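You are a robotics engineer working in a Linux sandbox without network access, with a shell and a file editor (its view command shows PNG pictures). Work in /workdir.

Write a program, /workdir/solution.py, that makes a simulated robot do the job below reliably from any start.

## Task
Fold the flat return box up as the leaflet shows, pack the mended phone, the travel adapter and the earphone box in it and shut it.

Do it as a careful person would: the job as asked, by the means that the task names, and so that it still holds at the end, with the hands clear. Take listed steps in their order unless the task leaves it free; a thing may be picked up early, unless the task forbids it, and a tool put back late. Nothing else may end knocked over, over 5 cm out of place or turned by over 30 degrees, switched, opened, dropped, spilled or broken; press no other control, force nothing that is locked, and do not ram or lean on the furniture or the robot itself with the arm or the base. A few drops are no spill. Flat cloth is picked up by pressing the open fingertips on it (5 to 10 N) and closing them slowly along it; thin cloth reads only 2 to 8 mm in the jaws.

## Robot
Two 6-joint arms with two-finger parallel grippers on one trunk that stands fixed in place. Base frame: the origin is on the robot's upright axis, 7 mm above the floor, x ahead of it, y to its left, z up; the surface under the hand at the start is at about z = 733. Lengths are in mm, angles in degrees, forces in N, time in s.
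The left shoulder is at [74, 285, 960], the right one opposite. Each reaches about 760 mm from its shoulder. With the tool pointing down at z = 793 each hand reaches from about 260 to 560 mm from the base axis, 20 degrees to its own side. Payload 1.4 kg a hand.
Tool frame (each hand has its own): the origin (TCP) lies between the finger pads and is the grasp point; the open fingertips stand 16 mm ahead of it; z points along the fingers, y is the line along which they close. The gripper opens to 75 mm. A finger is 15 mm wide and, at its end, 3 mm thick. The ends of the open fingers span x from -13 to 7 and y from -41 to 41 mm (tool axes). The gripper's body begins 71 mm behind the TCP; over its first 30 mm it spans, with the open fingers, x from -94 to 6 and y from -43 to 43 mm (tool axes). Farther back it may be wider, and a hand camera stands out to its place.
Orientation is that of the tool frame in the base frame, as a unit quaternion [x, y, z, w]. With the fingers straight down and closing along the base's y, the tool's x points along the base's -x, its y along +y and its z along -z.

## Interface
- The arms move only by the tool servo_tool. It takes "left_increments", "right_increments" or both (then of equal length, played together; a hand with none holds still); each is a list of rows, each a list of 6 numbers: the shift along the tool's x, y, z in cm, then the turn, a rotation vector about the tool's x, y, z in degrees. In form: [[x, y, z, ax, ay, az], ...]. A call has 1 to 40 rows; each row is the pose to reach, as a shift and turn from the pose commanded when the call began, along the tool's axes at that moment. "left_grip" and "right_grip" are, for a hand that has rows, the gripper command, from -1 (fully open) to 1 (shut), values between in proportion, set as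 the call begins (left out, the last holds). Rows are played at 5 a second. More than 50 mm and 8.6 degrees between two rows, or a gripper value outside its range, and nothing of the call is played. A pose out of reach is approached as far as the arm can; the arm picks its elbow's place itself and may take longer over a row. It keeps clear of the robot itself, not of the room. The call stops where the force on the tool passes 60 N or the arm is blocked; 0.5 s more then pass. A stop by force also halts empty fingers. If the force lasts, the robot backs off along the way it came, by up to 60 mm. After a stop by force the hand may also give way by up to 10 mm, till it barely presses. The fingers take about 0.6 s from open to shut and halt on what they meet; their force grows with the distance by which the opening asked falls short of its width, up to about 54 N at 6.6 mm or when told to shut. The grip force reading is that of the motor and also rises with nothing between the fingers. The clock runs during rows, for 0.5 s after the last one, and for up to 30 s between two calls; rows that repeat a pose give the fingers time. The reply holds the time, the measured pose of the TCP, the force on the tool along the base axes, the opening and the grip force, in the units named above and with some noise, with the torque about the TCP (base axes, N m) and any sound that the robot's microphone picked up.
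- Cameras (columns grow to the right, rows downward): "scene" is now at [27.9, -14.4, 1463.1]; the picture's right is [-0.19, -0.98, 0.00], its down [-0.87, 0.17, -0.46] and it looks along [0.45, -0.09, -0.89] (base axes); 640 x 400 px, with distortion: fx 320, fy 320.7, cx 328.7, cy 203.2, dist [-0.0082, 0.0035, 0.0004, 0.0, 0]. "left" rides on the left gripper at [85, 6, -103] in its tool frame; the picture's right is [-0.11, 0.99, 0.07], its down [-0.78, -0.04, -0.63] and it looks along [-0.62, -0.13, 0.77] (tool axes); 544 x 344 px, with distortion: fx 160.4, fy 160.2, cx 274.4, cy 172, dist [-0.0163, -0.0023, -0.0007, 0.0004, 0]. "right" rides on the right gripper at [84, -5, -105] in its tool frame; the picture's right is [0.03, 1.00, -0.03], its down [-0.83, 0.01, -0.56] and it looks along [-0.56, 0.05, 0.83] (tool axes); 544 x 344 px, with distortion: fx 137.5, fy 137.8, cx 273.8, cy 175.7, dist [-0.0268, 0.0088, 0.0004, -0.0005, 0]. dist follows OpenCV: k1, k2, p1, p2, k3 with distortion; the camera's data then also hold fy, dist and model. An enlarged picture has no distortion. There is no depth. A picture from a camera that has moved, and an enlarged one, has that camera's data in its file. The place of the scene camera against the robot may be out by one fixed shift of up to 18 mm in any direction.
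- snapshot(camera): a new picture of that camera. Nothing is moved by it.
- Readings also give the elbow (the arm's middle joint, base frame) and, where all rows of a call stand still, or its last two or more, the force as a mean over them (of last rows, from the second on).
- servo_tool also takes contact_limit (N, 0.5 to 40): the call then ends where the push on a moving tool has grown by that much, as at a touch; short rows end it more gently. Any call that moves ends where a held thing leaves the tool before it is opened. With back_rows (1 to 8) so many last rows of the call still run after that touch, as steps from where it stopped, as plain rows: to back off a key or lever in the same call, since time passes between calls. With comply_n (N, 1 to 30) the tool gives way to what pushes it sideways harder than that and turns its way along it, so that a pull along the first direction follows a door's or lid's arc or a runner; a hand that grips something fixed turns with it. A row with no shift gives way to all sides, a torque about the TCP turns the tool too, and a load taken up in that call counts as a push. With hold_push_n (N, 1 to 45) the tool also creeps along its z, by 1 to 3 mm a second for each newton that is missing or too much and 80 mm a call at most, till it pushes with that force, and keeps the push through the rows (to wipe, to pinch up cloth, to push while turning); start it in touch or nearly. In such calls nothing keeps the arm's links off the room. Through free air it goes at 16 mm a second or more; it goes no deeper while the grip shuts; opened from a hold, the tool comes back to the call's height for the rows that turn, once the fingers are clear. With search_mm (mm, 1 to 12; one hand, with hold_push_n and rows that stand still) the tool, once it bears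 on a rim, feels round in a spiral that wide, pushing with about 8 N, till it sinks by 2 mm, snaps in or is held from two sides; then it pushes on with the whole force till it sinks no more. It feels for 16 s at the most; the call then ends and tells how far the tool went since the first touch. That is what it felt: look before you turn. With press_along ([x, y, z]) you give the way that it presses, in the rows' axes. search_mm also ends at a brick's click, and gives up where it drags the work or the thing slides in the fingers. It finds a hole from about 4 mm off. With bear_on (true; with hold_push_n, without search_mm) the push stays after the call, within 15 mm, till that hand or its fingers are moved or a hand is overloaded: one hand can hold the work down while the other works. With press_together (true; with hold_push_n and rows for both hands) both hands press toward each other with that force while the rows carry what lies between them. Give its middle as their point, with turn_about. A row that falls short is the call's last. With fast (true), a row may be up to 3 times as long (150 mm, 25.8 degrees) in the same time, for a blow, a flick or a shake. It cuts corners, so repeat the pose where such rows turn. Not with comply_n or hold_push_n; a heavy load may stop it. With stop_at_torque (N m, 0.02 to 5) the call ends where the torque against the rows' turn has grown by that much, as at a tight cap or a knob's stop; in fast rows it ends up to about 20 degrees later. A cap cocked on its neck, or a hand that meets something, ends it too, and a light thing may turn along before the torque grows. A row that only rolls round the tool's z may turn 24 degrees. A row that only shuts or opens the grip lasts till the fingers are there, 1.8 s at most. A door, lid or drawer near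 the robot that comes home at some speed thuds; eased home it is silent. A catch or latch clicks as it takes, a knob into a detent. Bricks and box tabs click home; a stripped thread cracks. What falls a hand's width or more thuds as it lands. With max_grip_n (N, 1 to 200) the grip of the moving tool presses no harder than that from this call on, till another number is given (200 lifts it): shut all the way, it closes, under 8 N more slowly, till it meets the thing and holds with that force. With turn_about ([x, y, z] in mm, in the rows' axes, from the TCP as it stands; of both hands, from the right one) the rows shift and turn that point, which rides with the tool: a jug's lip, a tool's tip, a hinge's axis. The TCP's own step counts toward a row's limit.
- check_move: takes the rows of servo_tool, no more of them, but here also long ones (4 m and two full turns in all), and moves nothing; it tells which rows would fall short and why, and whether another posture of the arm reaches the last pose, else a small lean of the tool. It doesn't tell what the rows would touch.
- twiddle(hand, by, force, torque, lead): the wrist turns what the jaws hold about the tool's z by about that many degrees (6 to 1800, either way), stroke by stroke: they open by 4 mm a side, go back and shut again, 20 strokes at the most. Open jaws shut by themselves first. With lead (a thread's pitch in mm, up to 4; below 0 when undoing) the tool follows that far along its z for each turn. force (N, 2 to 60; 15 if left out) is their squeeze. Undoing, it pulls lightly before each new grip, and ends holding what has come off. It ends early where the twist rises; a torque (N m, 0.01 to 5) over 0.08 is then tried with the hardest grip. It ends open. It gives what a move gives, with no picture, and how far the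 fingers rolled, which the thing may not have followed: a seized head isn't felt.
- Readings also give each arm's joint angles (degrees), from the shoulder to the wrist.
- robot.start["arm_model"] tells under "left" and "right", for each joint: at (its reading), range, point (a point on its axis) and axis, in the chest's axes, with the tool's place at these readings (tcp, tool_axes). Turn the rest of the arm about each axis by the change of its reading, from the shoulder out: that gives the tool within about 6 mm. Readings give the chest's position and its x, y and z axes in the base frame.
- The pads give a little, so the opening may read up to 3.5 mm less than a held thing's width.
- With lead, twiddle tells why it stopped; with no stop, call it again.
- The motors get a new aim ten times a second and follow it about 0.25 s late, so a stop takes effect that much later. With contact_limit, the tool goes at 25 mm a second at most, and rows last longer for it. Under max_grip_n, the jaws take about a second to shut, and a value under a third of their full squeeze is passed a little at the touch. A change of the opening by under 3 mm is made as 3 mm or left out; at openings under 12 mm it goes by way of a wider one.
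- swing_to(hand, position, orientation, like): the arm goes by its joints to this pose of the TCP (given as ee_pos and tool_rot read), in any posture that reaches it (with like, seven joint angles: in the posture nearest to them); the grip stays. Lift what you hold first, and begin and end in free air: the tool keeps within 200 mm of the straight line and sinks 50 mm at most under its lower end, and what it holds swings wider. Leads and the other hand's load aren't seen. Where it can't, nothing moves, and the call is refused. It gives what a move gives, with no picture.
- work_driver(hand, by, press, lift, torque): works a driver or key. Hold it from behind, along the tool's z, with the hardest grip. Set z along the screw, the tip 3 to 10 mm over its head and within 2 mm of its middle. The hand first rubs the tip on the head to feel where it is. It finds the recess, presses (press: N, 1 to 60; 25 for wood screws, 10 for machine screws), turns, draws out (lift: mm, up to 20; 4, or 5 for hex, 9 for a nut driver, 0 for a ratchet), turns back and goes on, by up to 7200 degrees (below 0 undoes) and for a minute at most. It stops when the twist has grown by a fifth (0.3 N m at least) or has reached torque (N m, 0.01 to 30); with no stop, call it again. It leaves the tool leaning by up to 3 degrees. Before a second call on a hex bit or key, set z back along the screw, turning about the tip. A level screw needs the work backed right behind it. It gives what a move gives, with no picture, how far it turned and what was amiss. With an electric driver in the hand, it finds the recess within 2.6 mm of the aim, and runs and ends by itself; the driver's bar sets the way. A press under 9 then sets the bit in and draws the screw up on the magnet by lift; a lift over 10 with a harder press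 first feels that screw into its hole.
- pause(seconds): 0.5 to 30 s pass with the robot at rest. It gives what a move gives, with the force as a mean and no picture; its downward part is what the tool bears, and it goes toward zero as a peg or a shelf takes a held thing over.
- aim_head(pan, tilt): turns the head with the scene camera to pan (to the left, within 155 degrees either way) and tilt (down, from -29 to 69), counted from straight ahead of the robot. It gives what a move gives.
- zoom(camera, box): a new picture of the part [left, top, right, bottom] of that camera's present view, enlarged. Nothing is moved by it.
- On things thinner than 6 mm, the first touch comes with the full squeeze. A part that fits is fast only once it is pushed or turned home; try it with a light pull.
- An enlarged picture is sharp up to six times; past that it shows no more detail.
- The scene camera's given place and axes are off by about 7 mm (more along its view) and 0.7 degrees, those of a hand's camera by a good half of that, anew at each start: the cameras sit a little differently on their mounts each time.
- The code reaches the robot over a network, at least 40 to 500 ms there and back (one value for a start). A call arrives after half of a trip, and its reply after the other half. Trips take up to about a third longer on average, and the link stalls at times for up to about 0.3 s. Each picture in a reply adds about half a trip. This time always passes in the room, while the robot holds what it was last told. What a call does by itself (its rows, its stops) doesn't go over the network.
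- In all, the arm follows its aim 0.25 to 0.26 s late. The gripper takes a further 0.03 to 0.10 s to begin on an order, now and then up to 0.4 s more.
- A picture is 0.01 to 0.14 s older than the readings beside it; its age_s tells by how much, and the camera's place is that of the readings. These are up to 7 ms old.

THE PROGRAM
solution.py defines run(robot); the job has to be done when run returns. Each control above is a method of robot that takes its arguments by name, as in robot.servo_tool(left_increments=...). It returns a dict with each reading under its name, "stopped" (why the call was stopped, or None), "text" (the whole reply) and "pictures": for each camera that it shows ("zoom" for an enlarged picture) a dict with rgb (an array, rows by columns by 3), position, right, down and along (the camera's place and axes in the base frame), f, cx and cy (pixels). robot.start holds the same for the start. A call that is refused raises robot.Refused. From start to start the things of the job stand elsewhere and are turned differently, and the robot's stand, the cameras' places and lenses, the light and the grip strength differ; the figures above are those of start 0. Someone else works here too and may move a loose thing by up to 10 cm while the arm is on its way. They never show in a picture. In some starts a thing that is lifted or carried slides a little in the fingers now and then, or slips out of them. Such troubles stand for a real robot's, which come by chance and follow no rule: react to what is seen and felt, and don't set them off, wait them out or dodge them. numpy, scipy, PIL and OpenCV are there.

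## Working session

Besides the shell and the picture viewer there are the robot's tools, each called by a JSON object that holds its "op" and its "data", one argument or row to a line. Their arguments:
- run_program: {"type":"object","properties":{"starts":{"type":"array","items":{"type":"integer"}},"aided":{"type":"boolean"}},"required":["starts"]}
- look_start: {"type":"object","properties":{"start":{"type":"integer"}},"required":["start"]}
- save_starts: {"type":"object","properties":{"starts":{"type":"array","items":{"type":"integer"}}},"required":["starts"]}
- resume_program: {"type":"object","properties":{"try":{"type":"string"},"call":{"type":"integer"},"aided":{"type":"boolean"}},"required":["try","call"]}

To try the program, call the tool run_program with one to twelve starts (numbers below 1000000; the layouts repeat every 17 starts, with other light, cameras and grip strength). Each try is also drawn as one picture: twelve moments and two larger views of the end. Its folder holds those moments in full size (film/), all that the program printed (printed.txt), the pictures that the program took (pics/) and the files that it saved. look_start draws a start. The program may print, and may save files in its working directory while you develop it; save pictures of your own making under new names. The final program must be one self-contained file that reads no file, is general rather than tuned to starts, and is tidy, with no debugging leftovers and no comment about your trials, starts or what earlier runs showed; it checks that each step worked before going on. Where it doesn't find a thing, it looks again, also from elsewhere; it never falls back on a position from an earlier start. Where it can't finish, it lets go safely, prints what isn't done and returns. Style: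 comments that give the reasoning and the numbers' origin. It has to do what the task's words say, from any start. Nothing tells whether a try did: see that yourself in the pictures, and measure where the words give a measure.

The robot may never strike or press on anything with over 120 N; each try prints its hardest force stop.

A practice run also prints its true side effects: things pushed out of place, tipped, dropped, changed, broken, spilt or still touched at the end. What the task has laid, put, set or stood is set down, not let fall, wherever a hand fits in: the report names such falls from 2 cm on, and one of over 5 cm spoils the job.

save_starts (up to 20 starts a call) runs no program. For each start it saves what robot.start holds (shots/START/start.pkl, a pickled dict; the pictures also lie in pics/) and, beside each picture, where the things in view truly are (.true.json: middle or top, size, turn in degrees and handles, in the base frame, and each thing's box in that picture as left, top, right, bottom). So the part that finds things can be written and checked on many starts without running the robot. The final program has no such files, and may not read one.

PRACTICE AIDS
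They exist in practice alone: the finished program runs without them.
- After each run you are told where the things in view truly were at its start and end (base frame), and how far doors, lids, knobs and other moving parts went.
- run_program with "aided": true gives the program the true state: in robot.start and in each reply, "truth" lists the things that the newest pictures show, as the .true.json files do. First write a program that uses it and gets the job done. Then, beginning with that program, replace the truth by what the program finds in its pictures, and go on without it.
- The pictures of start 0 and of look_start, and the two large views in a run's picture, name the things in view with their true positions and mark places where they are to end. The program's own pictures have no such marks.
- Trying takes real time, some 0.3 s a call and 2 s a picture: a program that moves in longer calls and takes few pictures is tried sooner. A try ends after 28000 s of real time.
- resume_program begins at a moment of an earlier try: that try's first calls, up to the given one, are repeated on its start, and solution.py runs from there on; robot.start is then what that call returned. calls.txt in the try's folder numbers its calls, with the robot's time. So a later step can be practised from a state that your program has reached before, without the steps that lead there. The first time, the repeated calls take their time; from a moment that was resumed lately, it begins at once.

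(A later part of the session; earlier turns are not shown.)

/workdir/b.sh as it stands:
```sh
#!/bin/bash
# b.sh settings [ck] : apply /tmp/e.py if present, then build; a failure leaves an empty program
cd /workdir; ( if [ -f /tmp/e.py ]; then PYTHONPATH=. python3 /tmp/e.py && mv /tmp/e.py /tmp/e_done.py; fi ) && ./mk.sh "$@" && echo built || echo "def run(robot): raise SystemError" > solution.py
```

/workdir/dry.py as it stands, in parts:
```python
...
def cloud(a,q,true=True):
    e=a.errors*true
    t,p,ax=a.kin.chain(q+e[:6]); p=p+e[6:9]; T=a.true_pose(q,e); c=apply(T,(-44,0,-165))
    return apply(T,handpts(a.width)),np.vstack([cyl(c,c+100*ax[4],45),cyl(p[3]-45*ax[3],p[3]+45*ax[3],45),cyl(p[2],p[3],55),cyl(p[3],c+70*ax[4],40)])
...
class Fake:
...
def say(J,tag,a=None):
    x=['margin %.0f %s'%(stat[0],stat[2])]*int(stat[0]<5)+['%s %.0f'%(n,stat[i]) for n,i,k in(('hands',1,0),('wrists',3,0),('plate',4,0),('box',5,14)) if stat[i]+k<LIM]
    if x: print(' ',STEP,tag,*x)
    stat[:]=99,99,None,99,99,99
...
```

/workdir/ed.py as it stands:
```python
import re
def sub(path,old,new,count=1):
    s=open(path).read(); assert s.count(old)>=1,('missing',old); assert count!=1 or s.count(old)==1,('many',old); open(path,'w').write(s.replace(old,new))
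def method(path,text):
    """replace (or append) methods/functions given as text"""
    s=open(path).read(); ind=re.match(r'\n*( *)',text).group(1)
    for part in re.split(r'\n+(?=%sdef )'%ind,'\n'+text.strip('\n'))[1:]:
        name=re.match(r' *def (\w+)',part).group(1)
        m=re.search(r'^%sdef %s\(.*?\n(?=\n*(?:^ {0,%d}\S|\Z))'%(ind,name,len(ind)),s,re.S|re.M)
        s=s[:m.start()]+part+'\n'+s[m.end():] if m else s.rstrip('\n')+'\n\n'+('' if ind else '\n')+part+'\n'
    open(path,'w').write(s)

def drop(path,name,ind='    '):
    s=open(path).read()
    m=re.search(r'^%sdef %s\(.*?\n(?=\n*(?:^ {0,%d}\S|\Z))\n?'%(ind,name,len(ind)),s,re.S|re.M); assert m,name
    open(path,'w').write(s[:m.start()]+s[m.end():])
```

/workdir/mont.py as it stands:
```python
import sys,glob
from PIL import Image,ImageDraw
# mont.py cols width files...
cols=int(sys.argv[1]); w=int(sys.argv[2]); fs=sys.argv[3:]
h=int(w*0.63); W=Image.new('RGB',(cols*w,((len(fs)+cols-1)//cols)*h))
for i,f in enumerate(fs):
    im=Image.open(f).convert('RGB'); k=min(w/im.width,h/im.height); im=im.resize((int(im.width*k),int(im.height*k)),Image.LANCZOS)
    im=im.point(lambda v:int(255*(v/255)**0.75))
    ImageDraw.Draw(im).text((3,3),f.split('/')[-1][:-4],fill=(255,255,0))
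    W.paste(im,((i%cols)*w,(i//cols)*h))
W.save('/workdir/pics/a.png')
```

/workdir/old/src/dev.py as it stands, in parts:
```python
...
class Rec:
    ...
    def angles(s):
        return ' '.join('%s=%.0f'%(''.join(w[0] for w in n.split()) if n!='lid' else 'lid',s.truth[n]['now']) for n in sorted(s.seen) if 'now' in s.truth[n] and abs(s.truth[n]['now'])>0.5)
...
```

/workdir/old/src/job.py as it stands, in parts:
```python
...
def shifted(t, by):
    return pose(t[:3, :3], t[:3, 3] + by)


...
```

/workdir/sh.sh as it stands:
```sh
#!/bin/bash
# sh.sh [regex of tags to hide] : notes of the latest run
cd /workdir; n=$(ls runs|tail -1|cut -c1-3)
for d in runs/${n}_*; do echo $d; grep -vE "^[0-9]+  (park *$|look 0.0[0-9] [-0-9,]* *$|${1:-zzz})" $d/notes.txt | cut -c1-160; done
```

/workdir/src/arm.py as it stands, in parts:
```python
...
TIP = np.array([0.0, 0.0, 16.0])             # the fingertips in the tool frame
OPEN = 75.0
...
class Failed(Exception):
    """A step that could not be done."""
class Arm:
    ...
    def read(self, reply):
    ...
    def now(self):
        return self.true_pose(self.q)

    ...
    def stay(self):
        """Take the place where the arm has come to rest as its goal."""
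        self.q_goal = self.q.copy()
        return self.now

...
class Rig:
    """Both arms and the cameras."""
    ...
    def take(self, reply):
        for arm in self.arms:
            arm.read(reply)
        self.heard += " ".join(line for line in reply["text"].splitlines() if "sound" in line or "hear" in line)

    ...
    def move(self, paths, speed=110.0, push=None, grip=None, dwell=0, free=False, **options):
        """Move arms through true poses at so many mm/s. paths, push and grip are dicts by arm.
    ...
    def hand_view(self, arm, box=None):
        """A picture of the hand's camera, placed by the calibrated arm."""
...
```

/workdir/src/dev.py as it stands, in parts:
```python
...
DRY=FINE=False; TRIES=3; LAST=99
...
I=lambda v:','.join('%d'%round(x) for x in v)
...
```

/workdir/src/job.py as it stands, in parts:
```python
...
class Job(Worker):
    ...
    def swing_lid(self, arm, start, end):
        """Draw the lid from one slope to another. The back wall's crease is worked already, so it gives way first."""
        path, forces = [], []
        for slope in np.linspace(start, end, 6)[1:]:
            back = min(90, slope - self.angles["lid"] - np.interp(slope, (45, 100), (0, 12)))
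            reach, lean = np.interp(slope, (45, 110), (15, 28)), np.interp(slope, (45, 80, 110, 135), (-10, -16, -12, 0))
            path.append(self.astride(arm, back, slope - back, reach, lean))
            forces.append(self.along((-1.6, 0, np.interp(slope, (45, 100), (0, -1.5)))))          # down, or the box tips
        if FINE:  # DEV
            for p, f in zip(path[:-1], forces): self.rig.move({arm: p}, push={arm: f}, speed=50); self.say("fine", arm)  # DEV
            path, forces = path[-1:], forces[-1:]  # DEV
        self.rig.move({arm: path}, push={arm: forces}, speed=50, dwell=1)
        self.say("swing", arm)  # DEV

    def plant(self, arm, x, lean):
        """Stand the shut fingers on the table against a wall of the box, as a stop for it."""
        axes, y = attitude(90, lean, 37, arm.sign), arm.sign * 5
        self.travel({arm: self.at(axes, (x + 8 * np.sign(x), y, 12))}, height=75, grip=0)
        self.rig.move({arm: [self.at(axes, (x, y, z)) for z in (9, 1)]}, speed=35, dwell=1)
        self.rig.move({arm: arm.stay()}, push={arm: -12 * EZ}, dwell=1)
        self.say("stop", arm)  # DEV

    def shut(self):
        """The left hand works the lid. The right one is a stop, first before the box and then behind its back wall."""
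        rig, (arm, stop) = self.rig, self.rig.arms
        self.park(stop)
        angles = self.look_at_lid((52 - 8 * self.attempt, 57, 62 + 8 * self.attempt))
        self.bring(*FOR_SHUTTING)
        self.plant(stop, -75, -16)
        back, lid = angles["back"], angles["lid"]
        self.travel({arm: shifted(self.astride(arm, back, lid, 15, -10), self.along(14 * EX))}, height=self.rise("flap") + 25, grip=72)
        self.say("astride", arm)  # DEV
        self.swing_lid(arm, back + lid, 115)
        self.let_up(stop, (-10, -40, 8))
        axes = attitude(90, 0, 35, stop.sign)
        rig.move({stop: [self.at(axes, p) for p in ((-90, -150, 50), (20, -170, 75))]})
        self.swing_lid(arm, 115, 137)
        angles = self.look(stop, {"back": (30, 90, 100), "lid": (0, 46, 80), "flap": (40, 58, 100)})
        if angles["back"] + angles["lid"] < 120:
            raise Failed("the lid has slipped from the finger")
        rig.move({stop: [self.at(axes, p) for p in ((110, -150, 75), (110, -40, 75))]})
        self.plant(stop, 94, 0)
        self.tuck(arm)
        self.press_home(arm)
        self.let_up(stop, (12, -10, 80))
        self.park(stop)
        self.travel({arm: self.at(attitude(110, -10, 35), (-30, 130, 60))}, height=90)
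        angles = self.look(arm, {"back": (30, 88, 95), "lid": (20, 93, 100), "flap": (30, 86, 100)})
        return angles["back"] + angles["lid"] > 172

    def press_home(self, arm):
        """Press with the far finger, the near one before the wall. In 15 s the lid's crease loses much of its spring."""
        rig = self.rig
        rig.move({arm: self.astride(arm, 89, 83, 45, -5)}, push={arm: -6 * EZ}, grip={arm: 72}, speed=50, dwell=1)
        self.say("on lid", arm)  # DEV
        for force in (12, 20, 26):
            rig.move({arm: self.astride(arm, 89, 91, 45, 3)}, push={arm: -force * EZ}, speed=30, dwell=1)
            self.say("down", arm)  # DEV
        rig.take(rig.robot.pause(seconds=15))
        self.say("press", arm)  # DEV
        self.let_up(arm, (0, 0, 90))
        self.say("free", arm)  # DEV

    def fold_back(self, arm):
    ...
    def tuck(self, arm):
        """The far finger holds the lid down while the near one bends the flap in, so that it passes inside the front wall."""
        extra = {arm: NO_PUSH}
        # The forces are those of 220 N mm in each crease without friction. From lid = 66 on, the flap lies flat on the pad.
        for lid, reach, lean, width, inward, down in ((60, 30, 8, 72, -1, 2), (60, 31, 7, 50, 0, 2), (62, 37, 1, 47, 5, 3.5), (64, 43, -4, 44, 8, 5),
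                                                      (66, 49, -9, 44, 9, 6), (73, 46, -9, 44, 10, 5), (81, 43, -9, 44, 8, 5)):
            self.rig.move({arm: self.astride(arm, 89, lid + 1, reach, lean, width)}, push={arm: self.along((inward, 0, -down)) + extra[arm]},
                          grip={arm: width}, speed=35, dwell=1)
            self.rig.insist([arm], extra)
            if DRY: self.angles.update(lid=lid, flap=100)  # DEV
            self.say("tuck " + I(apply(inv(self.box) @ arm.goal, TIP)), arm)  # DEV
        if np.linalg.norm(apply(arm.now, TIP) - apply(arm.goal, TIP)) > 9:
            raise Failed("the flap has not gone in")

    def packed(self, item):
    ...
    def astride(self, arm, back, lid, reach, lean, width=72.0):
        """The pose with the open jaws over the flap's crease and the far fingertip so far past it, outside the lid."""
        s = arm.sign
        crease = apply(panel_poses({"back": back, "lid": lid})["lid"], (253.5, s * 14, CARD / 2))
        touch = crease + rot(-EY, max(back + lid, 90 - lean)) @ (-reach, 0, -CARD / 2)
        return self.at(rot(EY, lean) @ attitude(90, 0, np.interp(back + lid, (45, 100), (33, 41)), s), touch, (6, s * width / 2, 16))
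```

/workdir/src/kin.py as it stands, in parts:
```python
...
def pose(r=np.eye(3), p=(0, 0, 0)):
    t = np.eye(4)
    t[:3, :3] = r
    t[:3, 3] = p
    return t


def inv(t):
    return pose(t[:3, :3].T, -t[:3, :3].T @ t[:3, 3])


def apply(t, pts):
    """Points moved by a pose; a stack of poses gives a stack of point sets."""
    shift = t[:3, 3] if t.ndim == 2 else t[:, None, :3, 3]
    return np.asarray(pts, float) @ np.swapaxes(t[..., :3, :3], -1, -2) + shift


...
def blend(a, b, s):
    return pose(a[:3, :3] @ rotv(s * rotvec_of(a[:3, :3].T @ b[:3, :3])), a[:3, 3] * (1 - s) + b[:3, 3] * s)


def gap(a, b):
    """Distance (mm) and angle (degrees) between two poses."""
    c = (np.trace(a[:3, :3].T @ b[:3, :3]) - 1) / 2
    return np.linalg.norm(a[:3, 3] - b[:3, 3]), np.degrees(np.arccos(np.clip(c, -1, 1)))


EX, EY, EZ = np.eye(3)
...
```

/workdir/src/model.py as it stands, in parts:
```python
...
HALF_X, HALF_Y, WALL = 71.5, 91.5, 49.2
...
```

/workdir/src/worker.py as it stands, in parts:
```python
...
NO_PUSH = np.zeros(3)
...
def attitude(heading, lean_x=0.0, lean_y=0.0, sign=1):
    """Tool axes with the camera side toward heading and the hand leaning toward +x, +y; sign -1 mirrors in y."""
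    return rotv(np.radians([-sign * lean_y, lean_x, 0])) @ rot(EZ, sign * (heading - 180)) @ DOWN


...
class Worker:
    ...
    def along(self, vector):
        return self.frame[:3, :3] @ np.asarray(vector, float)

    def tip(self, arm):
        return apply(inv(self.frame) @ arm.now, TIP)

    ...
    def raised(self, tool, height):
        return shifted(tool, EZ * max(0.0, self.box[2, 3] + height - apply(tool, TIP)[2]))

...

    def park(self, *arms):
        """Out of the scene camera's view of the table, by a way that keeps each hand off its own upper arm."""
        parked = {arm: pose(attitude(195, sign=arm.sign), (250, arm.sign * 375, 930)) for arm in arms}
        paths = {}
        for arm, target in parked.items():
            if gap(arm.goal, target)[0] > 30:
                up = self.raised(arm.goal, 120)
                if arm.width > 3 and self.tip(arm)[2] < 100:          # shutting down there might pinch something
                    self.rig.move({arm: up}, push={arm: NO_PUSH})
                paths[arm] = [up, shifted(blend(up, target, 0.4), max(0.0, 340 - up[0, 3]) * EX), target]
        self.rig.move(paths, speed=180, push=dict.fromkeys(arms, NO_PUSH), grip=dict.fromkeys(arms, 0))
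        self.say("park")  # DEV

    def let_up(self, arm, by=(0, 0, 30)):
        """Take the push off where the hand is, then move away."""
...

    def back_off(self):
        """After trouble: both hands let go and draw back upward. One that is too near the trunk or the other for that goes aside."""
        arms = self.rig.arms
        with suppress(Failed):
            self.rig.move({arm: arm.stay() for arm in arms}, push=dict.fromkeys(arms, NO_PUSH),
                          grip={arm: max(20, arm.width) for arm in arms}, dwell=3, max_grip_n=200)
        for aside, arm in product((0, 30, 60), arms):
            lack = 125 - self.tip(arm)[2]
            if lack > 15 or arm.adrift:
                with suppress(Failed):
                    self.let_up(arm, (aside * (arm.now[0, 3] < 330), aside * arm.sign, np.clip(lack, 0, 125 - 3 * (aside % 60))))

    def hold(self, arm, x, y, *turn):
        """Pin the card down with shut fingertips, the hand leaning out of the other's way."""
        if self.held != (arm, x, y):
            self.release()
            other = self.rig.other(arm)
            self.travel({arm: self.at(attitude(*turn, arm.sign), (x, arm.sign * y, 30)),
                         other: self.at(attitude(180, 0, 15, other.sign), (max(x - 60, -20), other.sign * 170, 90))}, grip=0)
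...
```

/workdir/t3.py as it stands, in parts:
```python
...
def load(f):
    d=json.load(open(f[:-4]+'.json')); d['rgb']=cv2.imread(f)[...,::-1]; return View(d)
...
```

{"op": "resume_program", "data": {
  "try": "078_start21",
  "call": 414,
  "aided": true
}}

```text
start 21: the program ran to its end; ended at 940 s after 24 calls; force stops 0; side effects: cs green lead narrow was pushed out of place; cs blue lead narrow was pushed out of place; cs blue lead wide was pushed out of place; cs blue lead was pushed out of place; pb box flap is still touched; picture: runs/079_start21/film.png
truly, at the start (base frame, mm): flat return box middle [418.0, -38.0, 739.0], turned -88.0 degrees; mended phone middle [517.0, 209.0, 746.0], turned -16.0 degrees; flat return box inside top [419.0, -38.0, 741.0], turned -88.0 degrees; travel adapter middle [469.0, -274.0, 749.0], turned 77.0 degrees; earphone box middle [380.0, -263.0, 748.0], turned -22.0 degrees; flat return box left front ear middle [316.0, 74.0, 739.0], turned to -0.0 degrees (shut 90.0, open 0.0); flat return box inner wall middle [266.0, -43.0, 739.0], turned to -0.0 degrees (shut 90.0, open 0.0); flat return box wall top middle [294.0, -42.0, 739.0], turned to -0.0 degrees (shut 90.0, open 0.0); flat return box front wall middle [322.0, -41.0, 739.0], turned to -0.0 degrees (shut 90.0, open 0.0); flat return box left side middle [414.0, 78.0, 739.0], turned to 0.0 degrees (shut 90.0, open 0.0); flat return box right front ear middle [324.0, -157.0, 739.0], turned to -0.0 degrees (shut 90.0, open 0.0); flat return box right side middle [422.0, -154.0, 739.0], turned to 0.0 degrees (shut 90.0, open 0.0); flat return box left back ear middle [509.0, 81.0, 739.0], turned to 0.0 degrees (shut 90.0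, open 0.0); blue charging lead middle [332.0, 285.0, 740.0]; narrow blue plug middle [436.0, 229.0, 742.0], turned -77.0 degrees; flat return box back wall middle [514.0, -35.0, 739.0], turned to -0.0 degrees (shut 90.0, open 0.0)
truly, at the end (base frame, mm): flat return box middle [345.0, 366.0, 739.0], turned 12.0 degrees; mended phone middle [343.0, 389.0, 749.0], turned 12.0 degrees; flat return box inside top [345.0, 368.0, 741.0], turned 12.0 degrees; travel adapter middle [339.0, 326.0, 752.0], turned 14.0 degrees; earphone box middle [411.0, 342.0, 751.0], turned -169.0 degrees; flat return box lid flap middle [345.0, 370.0, 907.0], turned to -49.1 degrees (shut 90.0, open 0.0); flat return box lid middle [337.0, 409.0, 837.0], turned to 58.1 degrees (shut 90.0, open 0.0); flat return box left lid wing middle [256.0, 376.0, 827.0], turned to 93.0 degrees (shut 90.0, open 0.0); flat return box right lid wing middle [424.0, 411.0, 827.0], turned to 91.7 degrees (shut 90.0, open 0.0); flat return box wall top middle [359.0, 299.0, 788.0], turned to 90.1 degrees (shut 90.0, open 0.0); flat return box left side middle [256.0, 348.0, 764.0], turned to 90.0 degrees (shut 90.0, open 0.0); flat return box left back ear middle [269.0, 421.0, 764.0], turned to 88.5 degrees (shut 90.0, open 0.0); flat return box inner wall middle [358.0, 303.0, 764.0], turned to 89.1 degrees (shut 90.0, open 0.0); flat return box back wall middle [329.0, 444.0, 763.0], turned to 72.2 degrees (shut 90.0, open 0.0); flat return box front wall middle [360.0, 296.0, 764.0], turned to 89.4 degrees (shut 90.0, open 0.0); flat return box right back ear middle [394.0, 447.0, 764.0], turned to 88.3 degrees (shut 90.0, open 0.0)
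truly, parts that move: flat return box left front ear turns from 90 (shut) to 0 (open) degrees: -0 at the start, -0 to -0 on the way, -0 at the end; flat return box inner wall turns from 90 (shut) to 0 (open) degrees: -0 at the start, -0 to 89.1 on the way, 89.1 at the end; flat return box wall top turns from 90 (shut) to 0 (open) degrees: -0 at the start, -0 to 90.2 on the way, 90.1 at the end; flat return box front wall turns from 90 (shut) to 0 (open) degrees: -0 at the start, -0 to 89.4 on the way, 89.4 at the end; flat return box left side turns from 90 (shut) to 0 (open) degrees: 0 at the start, 0 to 90 on the way, 90 at the end; flat return box right front ear turns from 90 (shut) to 0 (open) degrees: -0 at the start, -0 to 89.6 on the way, 89.6 at the end; flat return box right side turns from 90 (shut) to 0 (open) degrees: 0 at the start, 0 to 89.5 on the way, 89.5 at the end; flat return box left back ear turns from 90 (shut) to 0 (open) degrees: 0 at the start, 0 to 90 on the way, 88.5 at the end
```

```bash
cd /workdir && ./sh.sh | sed -E 's/(phone|eb|ta)@[^ ]+ y[^ ]+ t0 //g'
```

```text
runs/079_start21
414  # 16 shut 420,-7,-2
417  look 0.09 2,1,-1 rock 0/0 back 42/43 lid 3/0 flap 52/58
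420  stop r -80,-5,4 F 0,1,11 
421  astride l 184,8,110 F 1,0,1 w72 
422  fine l 139,10,134 F 2,0,-1 w72 back=56 
423  fine l 97,11,143 F 3,-1,2 w72 back=72 flap=48 
424  fine l 60,11,151 F 2,-1,2 w72 back=83 lid=5 flap=38 lbe=89 
425  fine l 17,11,147 F 2,0,1 w72 back=90 lid=12 flap=46 
426  swing l -9,12,139 F 4,-1,1 w72 lid=27 
427 STOP None ['row 3 (row 3: the arm would meet the other arm; short by 3.0 mm and 1.0 degrees)']
427 AT shut:1357 let_up:1001 move:759 play:728
431 STOP None ['row 2 (row 2: the arm would meet the other arm; short by 14.0 mm and 0.0 degrees)']
436 AGAIN shut a move was cut short: out of reach
436 GAVE UP 16 shutting the lid
437  park back=72 lid=58 flap=-49 BOX -96,364,104 
438  end BOX -96,364,104 
```

View /workdir/runs/079_start21/film.png

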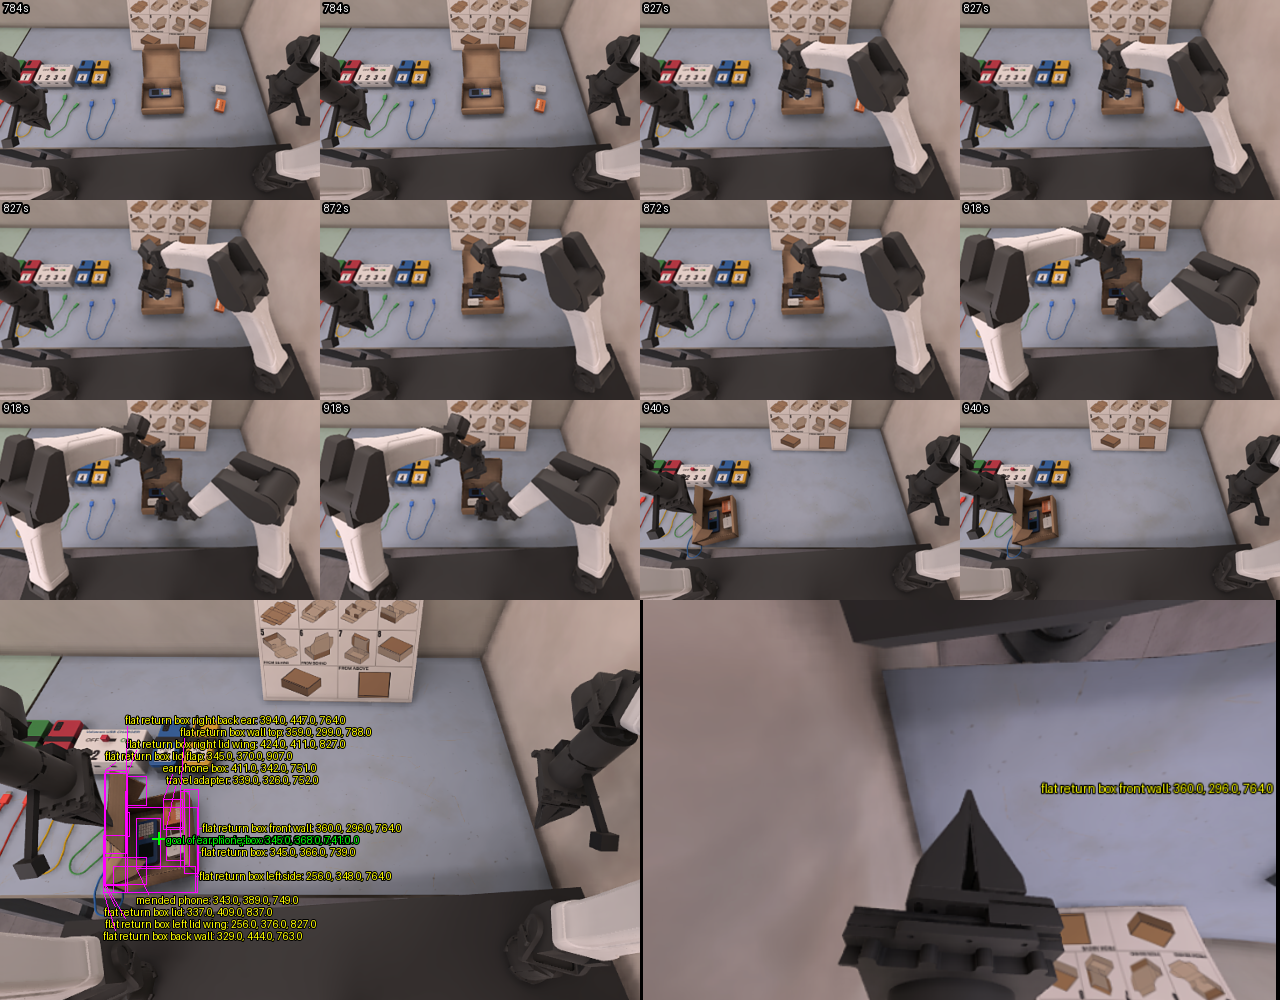

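```bash
cd /workdir && cat > /tmp/e.py <<'EOF'
from ed import *
J='src/job.py'; W='src/worker.py'
method(W,'''    def park(self, *arms):
        """Out of the scene camera's view of the table, by a way that keeps each hand off its own upper arm."""
        parked = {arm: pose(attitude(195, sign=arm.sign), (250, arm.sign * 375, 930)) for arm in arms}
        paths = {}
        for arm, target in parked.items():
            if gap(arm.goal, target)[0] > 30:
                up = self.raised(arm.goal, 120)
                paths[arm] = [up, shifted(blend(up, target, 0.4), max(0.0, 340 - up[0, 3]) * EX), target]
        self.rig.move(paths, speed=180, push=dict.fromkeys(arms, NO_PUSH))
        # Only out here can the jaws shut without catching anything.
        self.rig.move({arm: arm.goal for arm in arms if arm.width > 3}, grip=dict.fromkeys(arms, 0), dwell=3)
        self.say("park")  # DEV
''')
sub(J,"reach, lean = np.interp(slope, (45, 110), (15, 28)),","reach, lean = np.interp(slope, (75, 110), (14, 28)),")
sub(J,"np.interp(back + lid, (45, 100), (33, 41))","np.interp(back + lid, (100, 135), (31, 41))")
sub(J,"self.astride(arm, back, lid, 15, -10)","self.astride(arm, back, lid, 14, -10)")
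sub(J,'''        self.swing_lid(arm, back + lid, 115)
        self.let_up(stop, (-10, -40, 8))
''','''        self.swing_lid(arm, back + lid, 108)
        self.let_up(stop, (-20, -10, 5))
''')
sub(J,"((-90, -150, 50), (20, -170, 75))","((-115, -110, 25), (-80, -160, 60), (20, -170, 75))")
sub(J,"self.swing_lid(arm, 115, 137)","self.swing_lid(arm, 108, 137)")
sub(J,'''push={arm: f}, speed=50); self.say("fine", arm)''','''push={arm: f}, speed=50); self.say("fine", arm); DRY or start > 100 or self.rig.hand_view(arm)''')
EOF
./b.sh "FINE=True; TRIES=1" runs/078_start21/ck_16_414.txt && for o in 0,0 -12,-20; do OFF=$o python3 dry.py "[16]" 4 | grep -v "[0-9] box [12]$"; done
```

```text
built
layout 4
  16 stop box 1
  16 on lid hands 15
layout 4
  16 stop box 1
  16 on lid hands 11
```

{"op": "resume_program", "data": {
  "try": "078_start21",
  "call": 414,
  "aided": true
}}

```text
start 21: the program ran to its end; ended at 941 s after 29 calls; force stops 0; side effects: none; picture: runs/080_start21/film.png
truly, at the start (base frame, mm): flat return box middle [418.0, -38.0, 739.0], turned -88.0 degrees; mended phone middle [517.0, 209.0, 746.0], turned -16.0 degrees; flat return box inside top [419.0, -38.0, 741.0], turned -88.0 degrees; travel adapter middle [469.0, -274.0, 749.0], turned 77.0 degrees; earphone box middle [380.0, -263.0, 748.0], turned -22.0 degrees; flat return box left front ear middle [316.0, 74.0, 739.0], turned to -0.0 degrees (shut 90.0, open 0.0); flat return box inner wall middle [266.0, -43.0, 739.0], turned to -0.0 degrees (shut 90.0, open 0.0); flat return box wall top middle [294.0, -42.0, 739.0], turned to -0.0 degrees (shut 90.0, open 0.0); flat return box front wall middle [322.0, -41.0, 739.0], turned to -0.0 degrees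 (shut 90.0, open 0.0); flat return box left side middle [414.0, 78.0, 739.0], turned to 0.0 degrees (shut 90.0, open 0.0); flat return box right front ear middle [324.0, -157.0, 739.0], turned to -0.0 degrees (shut 90.0, open 0.0); flat return box right side middle [422.0, -154.0, 739.0], turned to 0.0 degrees (shut 90.0, open 0.0); flat return box left back ear middle [509.0, 81.0, 739.0], turned to 0.0 degrees (shut 90.0, open 0.0); blue charging lead middle [332.0, 285.0, 740.0]; narrow blue plug middle [436.0, 229.0, 742.0], turned -77.0 degrees; flat return box back wall middle [514.0, -35.0, 739.0], turned to -0.0 degrees (shut 90.0, open 0.0)
truly, at the end (base frame, mm): flat return box middle [441.0, 14.0, 739.0], turned -79.0 degrees; mended phone middle [480.0, 31.0, 749.0], turned -79.0 degrees; flat return box inside top [443.0, 14.0, 741.0], turned -79.0 degrees; travel adapter middle [415.0, 43.0, 752.0], turned -79.0 degrees; earphone box middle [432.0, -34.0, 751.0], turned 98.0 degrees; blue charging lead middle [332.0, 285.0, 740.0]; green charging lead middle [353.0, 463.0, 740.0]; narrow green plug middle [426.0, 401.0, 742.0], turned -122.0 degrees; wide blue plug middle [431.0, 330.0, 742.0], turned -89.0 degrees; wide green plug middle [474.0, 462.0, 742.0], turned -86.0 degrees; narrow blue plug middle [436.0, 229.0, 742.0], turned -77.0 degrees; flat return box left side middle [424.0, 103.0, 764.0], turned to 90.0 degrees (shut 90.0, open 0.0); flat return box right side middle [458.0, -77.0, 764.0], turned to 89.5 degrees (shut 90.0, open 0.0); charger switch middle [601.0, 519.0, 801.0], slid to 0.0 (shut 0.0, open 14.0); flat return box wall top middle [374.0, 1.0, 788.0], turned to 90.1 degrees (shut 90.0, open 0.0); flat return box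 left lid wing middle [561.0, 123.0, 837.0], turned to 93.5 degrees (shut 90.0, open 0.0)
truly, parts that move: flat return box left front ear turns from 90 (shut) to 0 (open) degrees: -0 at the start, -0 to -0 on the way, -0 at the end; flat return box inner wall turns from 90 (shut) to 0 (open) degrees: -0 at the start, -0 to 89.1 on the way, 89.1 at the end; flat return box wall top turns from 90 (shut) to 0 (open) degrees: -0 at the start, -0 to 90.2 on the way, 90.1 at the end; flat return box front wall turns from 90 (shut) to 0 (open) degrees: -0 at the start, -0 to 89.4 on the way, 89.4 at the end; flat return box left side turns from 90 (shut) to 0 (open) degrees: 0 at the start, 0 to 90 on the way, 90 at the end; flat return box right front ear turns from 90 (shut) to 0 (open) degrees: -0 at the start, -0 to 89.6 on the way, 89.6 at the end; flat return box right side turns from 90 (shut) to 0 (open) degrees: 0 at the start, 0 to 89.5 on the way, 89.5 at the end; flat return box left back ear turns from 90 (shut) to 0 (open) degrees: 0 at the start, 0 to 90.1 on the way, 90 at the end
```

```bash
cd /workdir && ./sh.sh | sed -E 's/(phone|eb|ta)@[^ ]+ y[^ ]+ t0 //g'
```

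```text
runs/080_start21
414  # 16 shut 420,-7,-2
417  look 0.09 2,1,-1 rock 0/0 back 43/43 lid 2/0 flap 52/58
420  stop r -80,-6,4 F 0,0,11 
421  astride l 181,9,108 F 0,0,1 w72 
422  fine l 136,8,133 F 4,-1,0 w72 back=57 
424  fine l 98,10,143 F 3,-2,1 w72 back=71 
426  fine l 63,10,148 F 2,-1,0 w72 back=82 lid=5 lbe=89 
428  fine l 28,11,149 F 3,-1,2 w72 back=90 lid=8 
430  swing l 2,12,142 F 4,1,1 w72 lid=21 
431 STOP None ['row 3 (row 3: the arm would meet the other arm; short by 21.0 mm and 4.0 degrees)']
431 AT shut:1357 let_up:1001 move:759 play:728
435 STOP None ['row 2 (row 2: the arm would meet the other arm; short by 11.0 mm and 0.0 degrees)']
440 AGAIN shut a move was cut short: out of reach
440 GAVE UP 16 shutting the lid
442  park lid=23 rbe=90 BOX 9,15,13 
443  end BOX 9,15,13 
```

```bash
cd /workdir && cat stops.py; cat lg.py; ls runs/080_start21/pics | tail -12
```

```text
import sys
from dry import *
G=begin(Fake())
for run in sys.argv[1:]:
  L=pickle.load(open(run+'/log.pkl','rb')); last=None
  for i,(n,k,r,_) in enumerate(L):
    if any('out of reach' in x and 'other arm' in str(r[x]) for x in r):
        for a in G.arms: a.read(r)
        C=[cloud(a,a.q,0) for a in G.arms]; o=[]
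        for u in (0,1):
            for v in (0,1):
                d,j=cKDTree(C[0][u]).query(C[1][v]); m=d.argmin(); o.append('%s%s %.0f'%('hw'[u],'hw'[v],d[m])+(' %s %s'%(apply(inv(G.left.reading),C[0][u][j[m]]).astype(int),apply(inv(G.right.reading),C[1][v][m]).astype(int)) if d[m]<45 else ''))
        print(i,*o)
"""lg.py run arm from to: tip (box frame) / force / angles for each call"""
import sys,pickle,glob
d=glob.glob('runs/%s_*'%sys.argv[1])[0]; exec(open(d+'/solution.py').read())
log=pickle.load(open(d+'/log.pkl','rb'))
if 'STATE' not in globals(): exec(open(glob.glob(d+'/ck_*')[0]).read())
class F: truth={}
G=begin(F()); a=G.left if sys.argv[2]=='l' else G.right; old={}
for i,(n,k,r,_) in enumerate(log):
    for t in r.get('truth') or []: G.robot.truth[t['name'].replace('flat return box ','').replace('flat return box','box')]=t
    A={n:round(t['now']) for n,t in G.robot.truth.items() if 'now' in t}; ch={n:v for n,v in A.items() if old.get(n)!=v}; old=A
    B=boxT(G.robot)
    if any(int(x)<=i<=int(y) for x,y in zip(sys.argv[3::2],sys.argv[4::2])) and 'left_force' in r:
        a.read(r); print(i,np.round(apply(inv(B)@a.now,TIP),1),np.round(B[:3,:3].T@a.force),'w',a.width,'g',r[a.name+'_grip_force'],ch)
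478_zoom.json
478_zoom.png
484_left.json
484_left.png
486_left.json
486_left.png
488_left.json
488_left.png
490_left.json
490_left.png
505_zoom.json
505_zoom.png
```

```bash
cd /workdir && cat > stops.py <<'EOF'
import sys,glob
from dry import *
from scipy.spatial import ConvexHull
G=Rig(Fake(4))
def hulld(A,B):
    from scipy.optimize import nnls
    A=A[ConvexHull(A).vertices];B=B[ConvexHull(B).vertices]
    M=np.vstack([np.c_[A.T,-B.T],1e4*np.r_[np.ones(len(A)),np.zeros(len(B))],1e4*np.r_[np.zeros(len(A)),np.ones(len(B))]])
    return nnls(M,np.r_[0,0,0,1e4,1e4],maxiter=9000)[1]
for run in sys.argv[1:]:
  try: L=pickle.load(open(run+'/log.pkl','rb'))
  except Exception: continue
  for i,(n,k,r,*_) in enumerate(L):
    if any('out of reach' in x and 'other arm' in str(r[x]) for x in r):
        for a in G.arms: a.read(r)
        C=[cloud(a,a.q,0) for a in G.arms]; o=[]
        for u in (0,1):
            for v in (0,1):
                d,j=cKDTree(C[0][u]).query(C[1][v]); m=d.argmin()
                if d[m]<45: o.append('%s%s %.0f'%('hw'[u],'hw'[v],d[m])+' %s %s'%(I(apply(inv(G.left.reading),C[0][u][j[m]])),I(apply(inv(G.right.reading),C[1][v][m]))))
        print(run[5:],i,*o,'w',int(G.left.width),int(G.right.width)); break
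EOF
python3 stops.py runs/0[3-8]* | head -30; python3 mont.py 2 544 runs/080_start21/pics/48[468]_left.png runs/080_start21/pics/490_left.png
```

```text
034_start4 47 hh 32 6,-46,-80 -90,0,-40 w 13 0
044_start4 37 hh 17 6,-4,8 -95,-46,-60 w 0 0
059_start21 36 hh 5 -18,11,8 -7,46,-80 hw 27 -34,-18,-16 -26,30,-136 w 14 0
060_start21 7 hh 22 6,9,16 -7,46,-80 hw 32 -8,-10,16 -26,29,-136 w 14 0
061_start21 12 ww 39 -117,79,-146 27,82,-149 w 13 0
065_start21 50 hh 29 -95,-46,-80 -57,46,-60 wh 9 -115,-73,-126 -95,46,-80 ww 41 -103,-92,-161 -54,37,-140 w 0 0
067_start21 44 hh 25 -95,-46,-80 -57,46,-60 wh 2 -117,-49,-120 -95,46,-60 ww 39 -92,-86,-160 -54,36,-140 w 0 0
072_start21 22 w 12 0
073_start21 7 hh 2 -20,-27,-32 -95,33,-60 w 14 0
074_start42 81 hh 2 -42,-32,-40 -82,33,-60 w 14 0
079_start21 12 hh 7 -6,-40,8 -95,-46,-60 w 72 0
080_start21 16 hh 17 -6,-40,8 -95,-46,-60 w 72 0
```

View /workdir/pics/a.png

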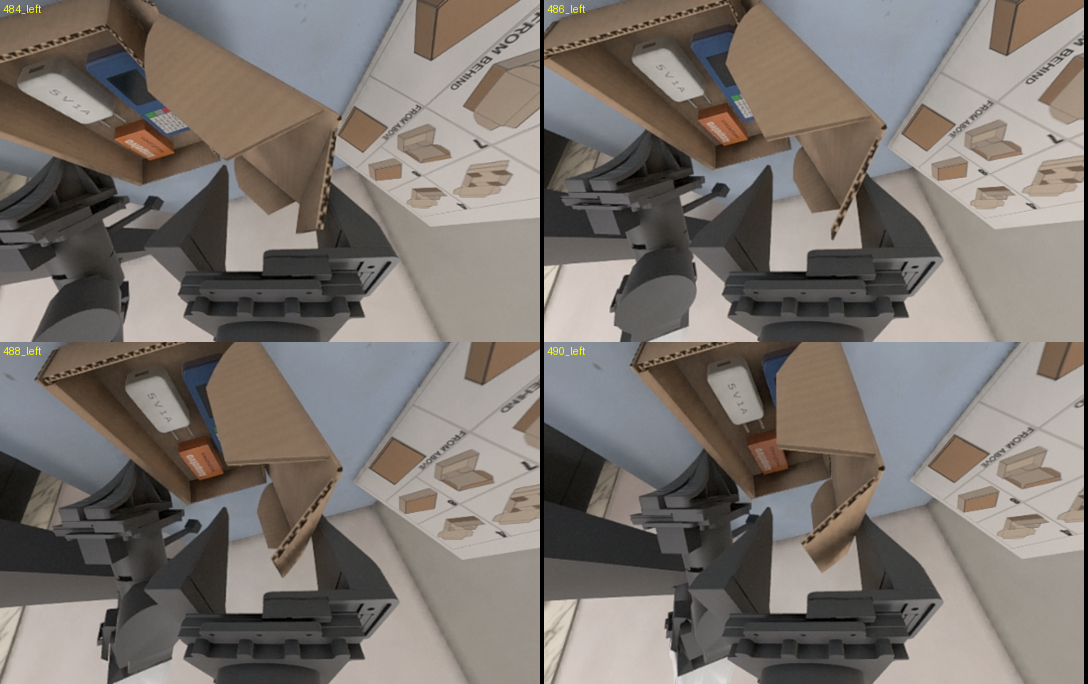

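```bash
cd /workdir && cat > /tmp/e.py <<'EOF'
from ed import *
J='src/job.py'; W='src/worker.py'
sub(J,"def plant(self, arm, x, lean):","def plant(self, arm, x, heading, lean):")
sub(J,"axes, y = attitude(90, lean, 37, arm.sign), arm.sign * 5","axes, y = attitude(heading, lean, 37, arm.sign), arm.sign * 5")
sub(J,"self.plant(stop, -75, -16)","self.plant(stop, -79, 58, -14)")
sub(J,"self.plant(stop, 94, 0)","self.plant(stop, 94, 90, 0)")
sub(J,"self.let_up(stop, (-20, -10, 5))","self.let_up(stop, (-12, -40, 8))")
sub(J,"((-115, -110, 25), (-80, -160, 60), (20, -170, 75))","((-95, -150, 40), (20, -170, 75))")
sub(J,"back + lid, 108)","back + lid, 112)"); sub(J,"arm, 108, 137)","arm, 112, 137)")
sub(J,"; DRY or start > 100 or self.rig.hand_view(arm)","")
EOF
./b.sh "FINE=True; TRIES=1" runs/078_start21/ck_16_414.txt && for o in 0,0 -12,-20 12,20; do LIM=30 OFF=$o python3 dry.py "[16]" 4 | sed -E 's/ box [0-9]+//' | grep -E "hands|wrists|plate|margin|cannot"; done
```

```text
built
  16 stop plate 20
  16 astride plate 20
  16 fine plate 20
  16 fine plate 20
  16 fine plate 20
  16 fine plate 20
  16 swing plate 20
  16 fine plate 22
  16 tuck -51,10,112 wrists 28
  16 tuck -39,10,110 wrists 27
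  16 tuck -35,10,101 wrists 29
  16 tuck -32,10,78 hands 28
  16 tuck -38,10,67 hands 18
  16 on lid hands 15
  16 free wrists 25
  16 park hands 24
  16 stop plate 11
  16 astride plate 11
  16 fine plate 11
  16 fine plate 11
  16 fine plate 11
  16 fine plate 11
  16 swing plate 11
  16 fine plate 7
  16 tuck -51,10,112 wrists 27
  16 tuck -39,10,110 wrists 26
  16 tuck -35,10,101 wrists 28
  16 tuck -32,10,78 hands 25
  16 tuck -38,10,67 hands 17
  16 on lid hands 11
  16 free hands 29 wrists 24
  16 park hands 23 wrists 30
  16 tuck -51,10,112 wrists 29
  16 tuck -39,10,110 wrists 30
  16 tuck -35,10,101 wrists 30
  16 tuck -38,10,67 hands 20
  16 on lid hands 15
  16 free wrists 25
  16 park hands 26
```

{"op": "resume_program", "data": {
  "try": "078_start21",
  "call": 414,
  "aided": true
}}

```text
start 21: the program ran to its end; ended at 976 s after 47 calls; force stops 0; side effects: cs blue lead narrow was pushed out of place; pb box flap is still touched; picture: runs/081_start21/film.png
truly, at the start (base frame, mm): flat return box middle [418.0, -38.0, 739.0], turned -88.0 degrees; mended phone middle [517.0, 209.0, 746.0], turned -16.0 degrees; flat return box inside top [419.0, -38.0, 741.0], turned -88.0 degrees; travel adapter middle [469.0, -274.0, 749.0], turned 77.0 degrees; earphone box middle [380.0, -263.0, 748.0], turned -22.0 degrees; flat return box left front ear middle [316.0, 74.0, 739.0], turned to -0.0 degrees (shut 90.0, open 0.0); flat return box inner wall middle [266.0, -43.0, 739.0], turned to -0.0 degrees (shut 90.0, open 0.0); flat return box wall top middle [294.0, -42.0, 739.0], turned to -0.0 degrees (shut 90.0, open 0.0); flat return box front wall middle [322.0, -41.0, 739.0], turned to -0.0 degrees (shut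 90.0, open 0.0); flat return box left side middle [414.0, 78.0, 739.0], turned to 0.0 degrees (shut 90.0, open 0.0); flat return box right front ear middle [324.0, -157.0, 739.0], turned to -0.0 degrees (shut 90.0, open 0.0); flat return box right side middle [422.0, -154.0, 739.0], turned to 0.0 degrees (shut 90.0, open 0.0); flat return box left back ear middle [509.0, 81.0, 739.0], turned to 0.0 degrees (shut 90.0, open 0.0); blue charging lead middle [332.0, 285.0, 740.0]; narrow blue plug middle [436.0, 229.0, 742.0], turned -77.0 degrees; flat return box back wall middle [514.0, -35.0, 739.0], turned to -0.0 degrees (shut 90.0, open 0.0)
truly, at the end (base frame, mm): flat return box middle [314.0, 200.0, 739.0], turned -3.0 degrees; mended phone middle [299.0, 241.0, 750.0], turned -6.0 degrees; flat return box inside top [314.0, 201.0, 741.0], turned -3.0 degrees; travel adapter middle [279.0, 188.0, 752.0], turned -5.0 degrees; earphone box middle [359.0, 181.0, 751.0], turned 172.0 degrees; flat return box lid flap middle [325.0, 386.0, 882.0], turned to 76.3 degrees (shut 90.0, open 0.0); flat return box left lid wing middle [237.0, 349.0, 828.0], turned to 92.9 degrees (shut 90.0, open 0.0); flat return box lid middle [323.0, 356.0, 814.0], turned to 22.3 degrees (shut 90.0, open 0.0); flat return box right lid wing middle [409.0, 339.0, 828.0], turned to 92.0 degrees (shut 90.0, open 0.0); flat return box left back ear middle [254.0, 273.0, 764.0], turned to 86.3 degrees (shut 90.0, open 0.0); flat return box back wall middle [319.0, 293.0, 751.0], turned to 28.1 degrees (shut 90.0, open 0.0); blue charging lead middle [327.0, 307.0, 740.0]; green charging lead middle [353.0, 463.0, 740.0]; flat return box right back ear middle [382.0, 265.0, 764.0], turned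 to 86.7 degrees (shut 90.0, open 0.0); flat return box left side middle [223.0, 205.0, 764.0], turned to 90.0 degrees (shut 90.0, open 0.0); wide blue plug middle [431.0, 330.0, 742.0], turned -87.0 degrees
truly, parts that move: flat return box left front ear turns from 90 (shut) to 0 (open) degrees: -0 at the start, -0 to 89.6 on the way, 89.6 at the end; flat return box inner wall turns from 90 (shut) to 0 (open) degrees: -0 at the start, -0 to 89 on the way, 89 at the end; flat return box wall top turns from 90 (shut) to 0 (open) degrees: -0 at the start, -0 to 90.2 on the way, 90.2 at the end; flat return box front wall turns from 90 (shut) to 0 (open) degrees: -0 at the start, -0 to 89.4 on the way, 89.4 at the end; flat return box left side turns from 90 (shut) to 0 (open) degrees: 0 at the start, 0 to 90 on the way, 90 at the end; flat return box right front ear turns from 90 (shut) to 0 (open) degrees: -0 at the start, -0 to 89.6 on the way, 89.6 at the end; flat return box right side turns from 90 (shut) to 0 (open) degrees: 0 at the start, 0 to 89.5 on the way, 89.5 at the end; flat return box left back ear turns from 90 (shut) to 0 (open) degrees: 0 at the start, 0 to 90 on the way, 86.3 at the end
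```

```bash
cd /workdir && ./sh.sh | sed -E 's/(phone|eb|ta)@[^ ]+ y[^ ]+ t0 //g'
```

```text
runs/081_start21
414  # 16 shut 420,-7,-2
417  look 0.09 2,1,-1 rock 0/0 back 43/43 lid 2/0 flap 52/58
420  stop r -81,-5,3 F 0,0,10 
421  astride l 182,8,107 F 1,1,1 w72 
422  fine l 139,9,126 F -1,2,0 w72 back=56 
423  fine l 94,10,144 F 3,-1,1 w72 back=72 lid=3 flap=56 
424  fine l 57,11,149 F 2,-1,1 w72 back=83 lbe=89 
425  fine l 21,11,148 F 2,0,1 w72 back=90 lid=10 
426  swing l -5,12,140 F 4,-1,2 w72 lid=24 
429  fine l -13,13,137 F 3,0,0 w72 lid=29 rbe=90 
430  fine l -21,13,135 F 4,-1,0 w72 lid=33 BOX -3,-1,1 
431  fine l -29,13,132 F 3,0,1 w72 lid=38 BOX -4,-1,1 
432  fine l -39,14,127 F 1,1,1 w72 lid=43 BOX -6,-1,1 
433  swing l -47,13,121 F 1,1,2 w72 lid=50 BOX -6,-1,1 
435  look 0.01 0,1,0 back 92/90 lid 48/50 flap 60/56
439  stop r 92,-6,3 F 0,-2,16 
441  tuck -51,10,112 l -53,10,109 F 0,1,1 w72 lid=61 
442  tuck -39,10,110 l -38,9,110 F -2,0,1 w50 lid=58 flap=58 BOX -4,-1,0 
445  tuck -35,10,101 l -34,9,98 F 0,0,1 w47 back=85 lid=68 flap=81 BOX -4,-1,0 
448  tuck -30,10,94 l -31,10,89 F -3,-1,1 w45 lid=73 flap=92 BOX -3,-1,0 
449  tuck -26,10,87 l -27,10,85 F -4,0,3 w45 flap=114 BOX -3,-1,0 
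452  tuck -33,10,78 l 0,12,85 F 0,-3,4 w44 lid=62 flap=142 BOX -5,2,0 
455  tuck -38,10,67 l -3,11,79 F -2,1,10 w45 lid=65 BOX -5,2,0 
455 AT shut:1366 tuck:1430
458 AGAIN shut the flap has not gone in
458 GAVE UP 16 shutting the lid
460  park back=28 lid=22 flap=76 lbe=86 rbe=87 BOX -114,199,88 
461  end BOX -114,199,88 
```

```bash
cd /workdir && cat > /tmp/e.py <<'EOF'
from ed import *
J='src/job.py'; W='src/worker.py'
method(W,'''    def back_off(self):
        """After trouble: both hands let go and draw back upward, the higher one first."""
        arms = sorted(self.rig.arms, key=lambda arm: -self.tip(arm)[2])
        # A raised lid follows the hand that holds it, and comes to lie over a hand behind the tray.
        at_lid = [arm for arm in arms if self.angles["back"] > 25 and abs(self.tip(arm)[1]) < 100]
        on_lid = [arm for arm in at_lid if self.tip(arm)[2] > 40]
        with suppress(Failed):
            self.rig.move({arm: arm.stay() for arm in arms}, push=dict.fromkeys(arms, NO_PUSH),
                          grip={arm: OPEN if arm in on_lid else max(20, arm.width) for arm in arms}, dwell=3, max_grip_n=200)
        for aside, arm in product((0, 30, 60), arms):          # aside, if the trunk or the other hand is in the way
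            x, y, z = self.tip(arm)
            lack = (235 if arm in on_lid else 125) - z
            with suppress(Failed):
                if arm in at_lid and x > HALF_X and z < 40:
                    self.let_up(arm, (15, 160 * arm.sign - y, 10))
                if lack > 15 or arm.adrift:
                    self.let_up(arm, (aside * (arm.now[0, 3] < 330), aside * arm.sign, np.clip(lack, 0, 35 if aside == 30 else 200)))
''')
sub(J,'''((60, 30, 8, 72, -1, 2), (60, 31, 7, 50, 0, 2), (62, 37, 1, 47, 5, 3.5), (64, 43, -4, 44, 8, 5),
                                                      (66, 49, -9, 44, 9, 6), (73, 46, -9, 44, 10, 5), (81, 43, -9, 44, 8, 5)):''',
'''((59, 30, 8, 72, -1, 1.5), (60, 31, 7, 50, 0, 2), (62, 37, 1, 47, 3, 2.5), (63, 43, -4, 44, 6, 3.5),
                                                      (66, 47, -7, 44, 7.5, 5)):''')
sub(J,'''        if np.linalg.norm(apply(arm.now, TIP) - apply(arm.goal, TIP)) > 9:
            raise Failed("the flap has not gone in")
''','''        # The push on the flap also wedges the lid up, so the way down needs more than the least force.
        self.rig.move({arm: [self.astride(arm, 89, lid, 44, -7, 44) for lid in (69, 74, 81)]}, push={arm: arm.push - 3 * EZ}, speed=35, dwell=1)
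        self.say("in " + I(apply(inv(self.box) @ arm.goal, TIP)), arm)  # DEV
        x, _, z = self.tip(arm)
        if x < -47 or z > 72:          # the flap is outside the wall, or stands on it
            raise Failed("the flap has not gone in")
''')
sub(J,'''        self.press_home(arm)
        self.let_up(stop, (12, -10, 80))
''','''        rig.move({arm: arm.stay()}, push={arm: self.along((1, 0, -5))})
        self.let_up(stop, (15, -60, 15))
        self.say("stop off", arm)  # DEV
        self.press_home(arm)
''')
method(J,'''    def press_home(self, arm):
        """Roll the near finger up onto the lid and press. In 15 s the lid's crease loses much of its spring."""
        rig = self.rig
        rig.move({arm: self.astride(arm, 89, 86, 42, 12, 44)}, push={arm: -7 * EZ}, speed=40, dwell=1)
        self.say("on lid", arm)  # DEV
        for force in (12, 20, 26):
            rig.move({arm: self.astride(arm, 89, 91, 42, 8, 20)}, push={arm: self.along((-0.15 * force, 0, -force))}, grip={arm: 20}, speed=30, dwell=1)
            self.say("down", arm)  # DEV
        rig.take(rig.robot.pause(seconds=15))
        self.say("press", arm)  # DEV
        self.let_up(arm, (0, 0, 150))
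        self.say("free", arm)  # DEV
''')
sub(J,"(-30, 130, 60))}, height=90)","(-30, 130, 60))}, height=190)")
EOF
./b.sh "FINE=False; TRIES=1" runs/078_start21/ck_16_414.txt && for o in 0,0 -12,-20 12,20; do LIM=20 OFF=$o python3 dry.py "[16]" 4 | sed -E 's/ box [0-9]+//' | grep -E "hands|wrists|plate|margin|cannot"; done
```

```text
built
  16 in -37,10,69 hands 19
  16 stop plate 11
  16 astride plate 11
  16 swing plate 11
  16 swing plate 7
  16 in -37,10,69 hands 20
```

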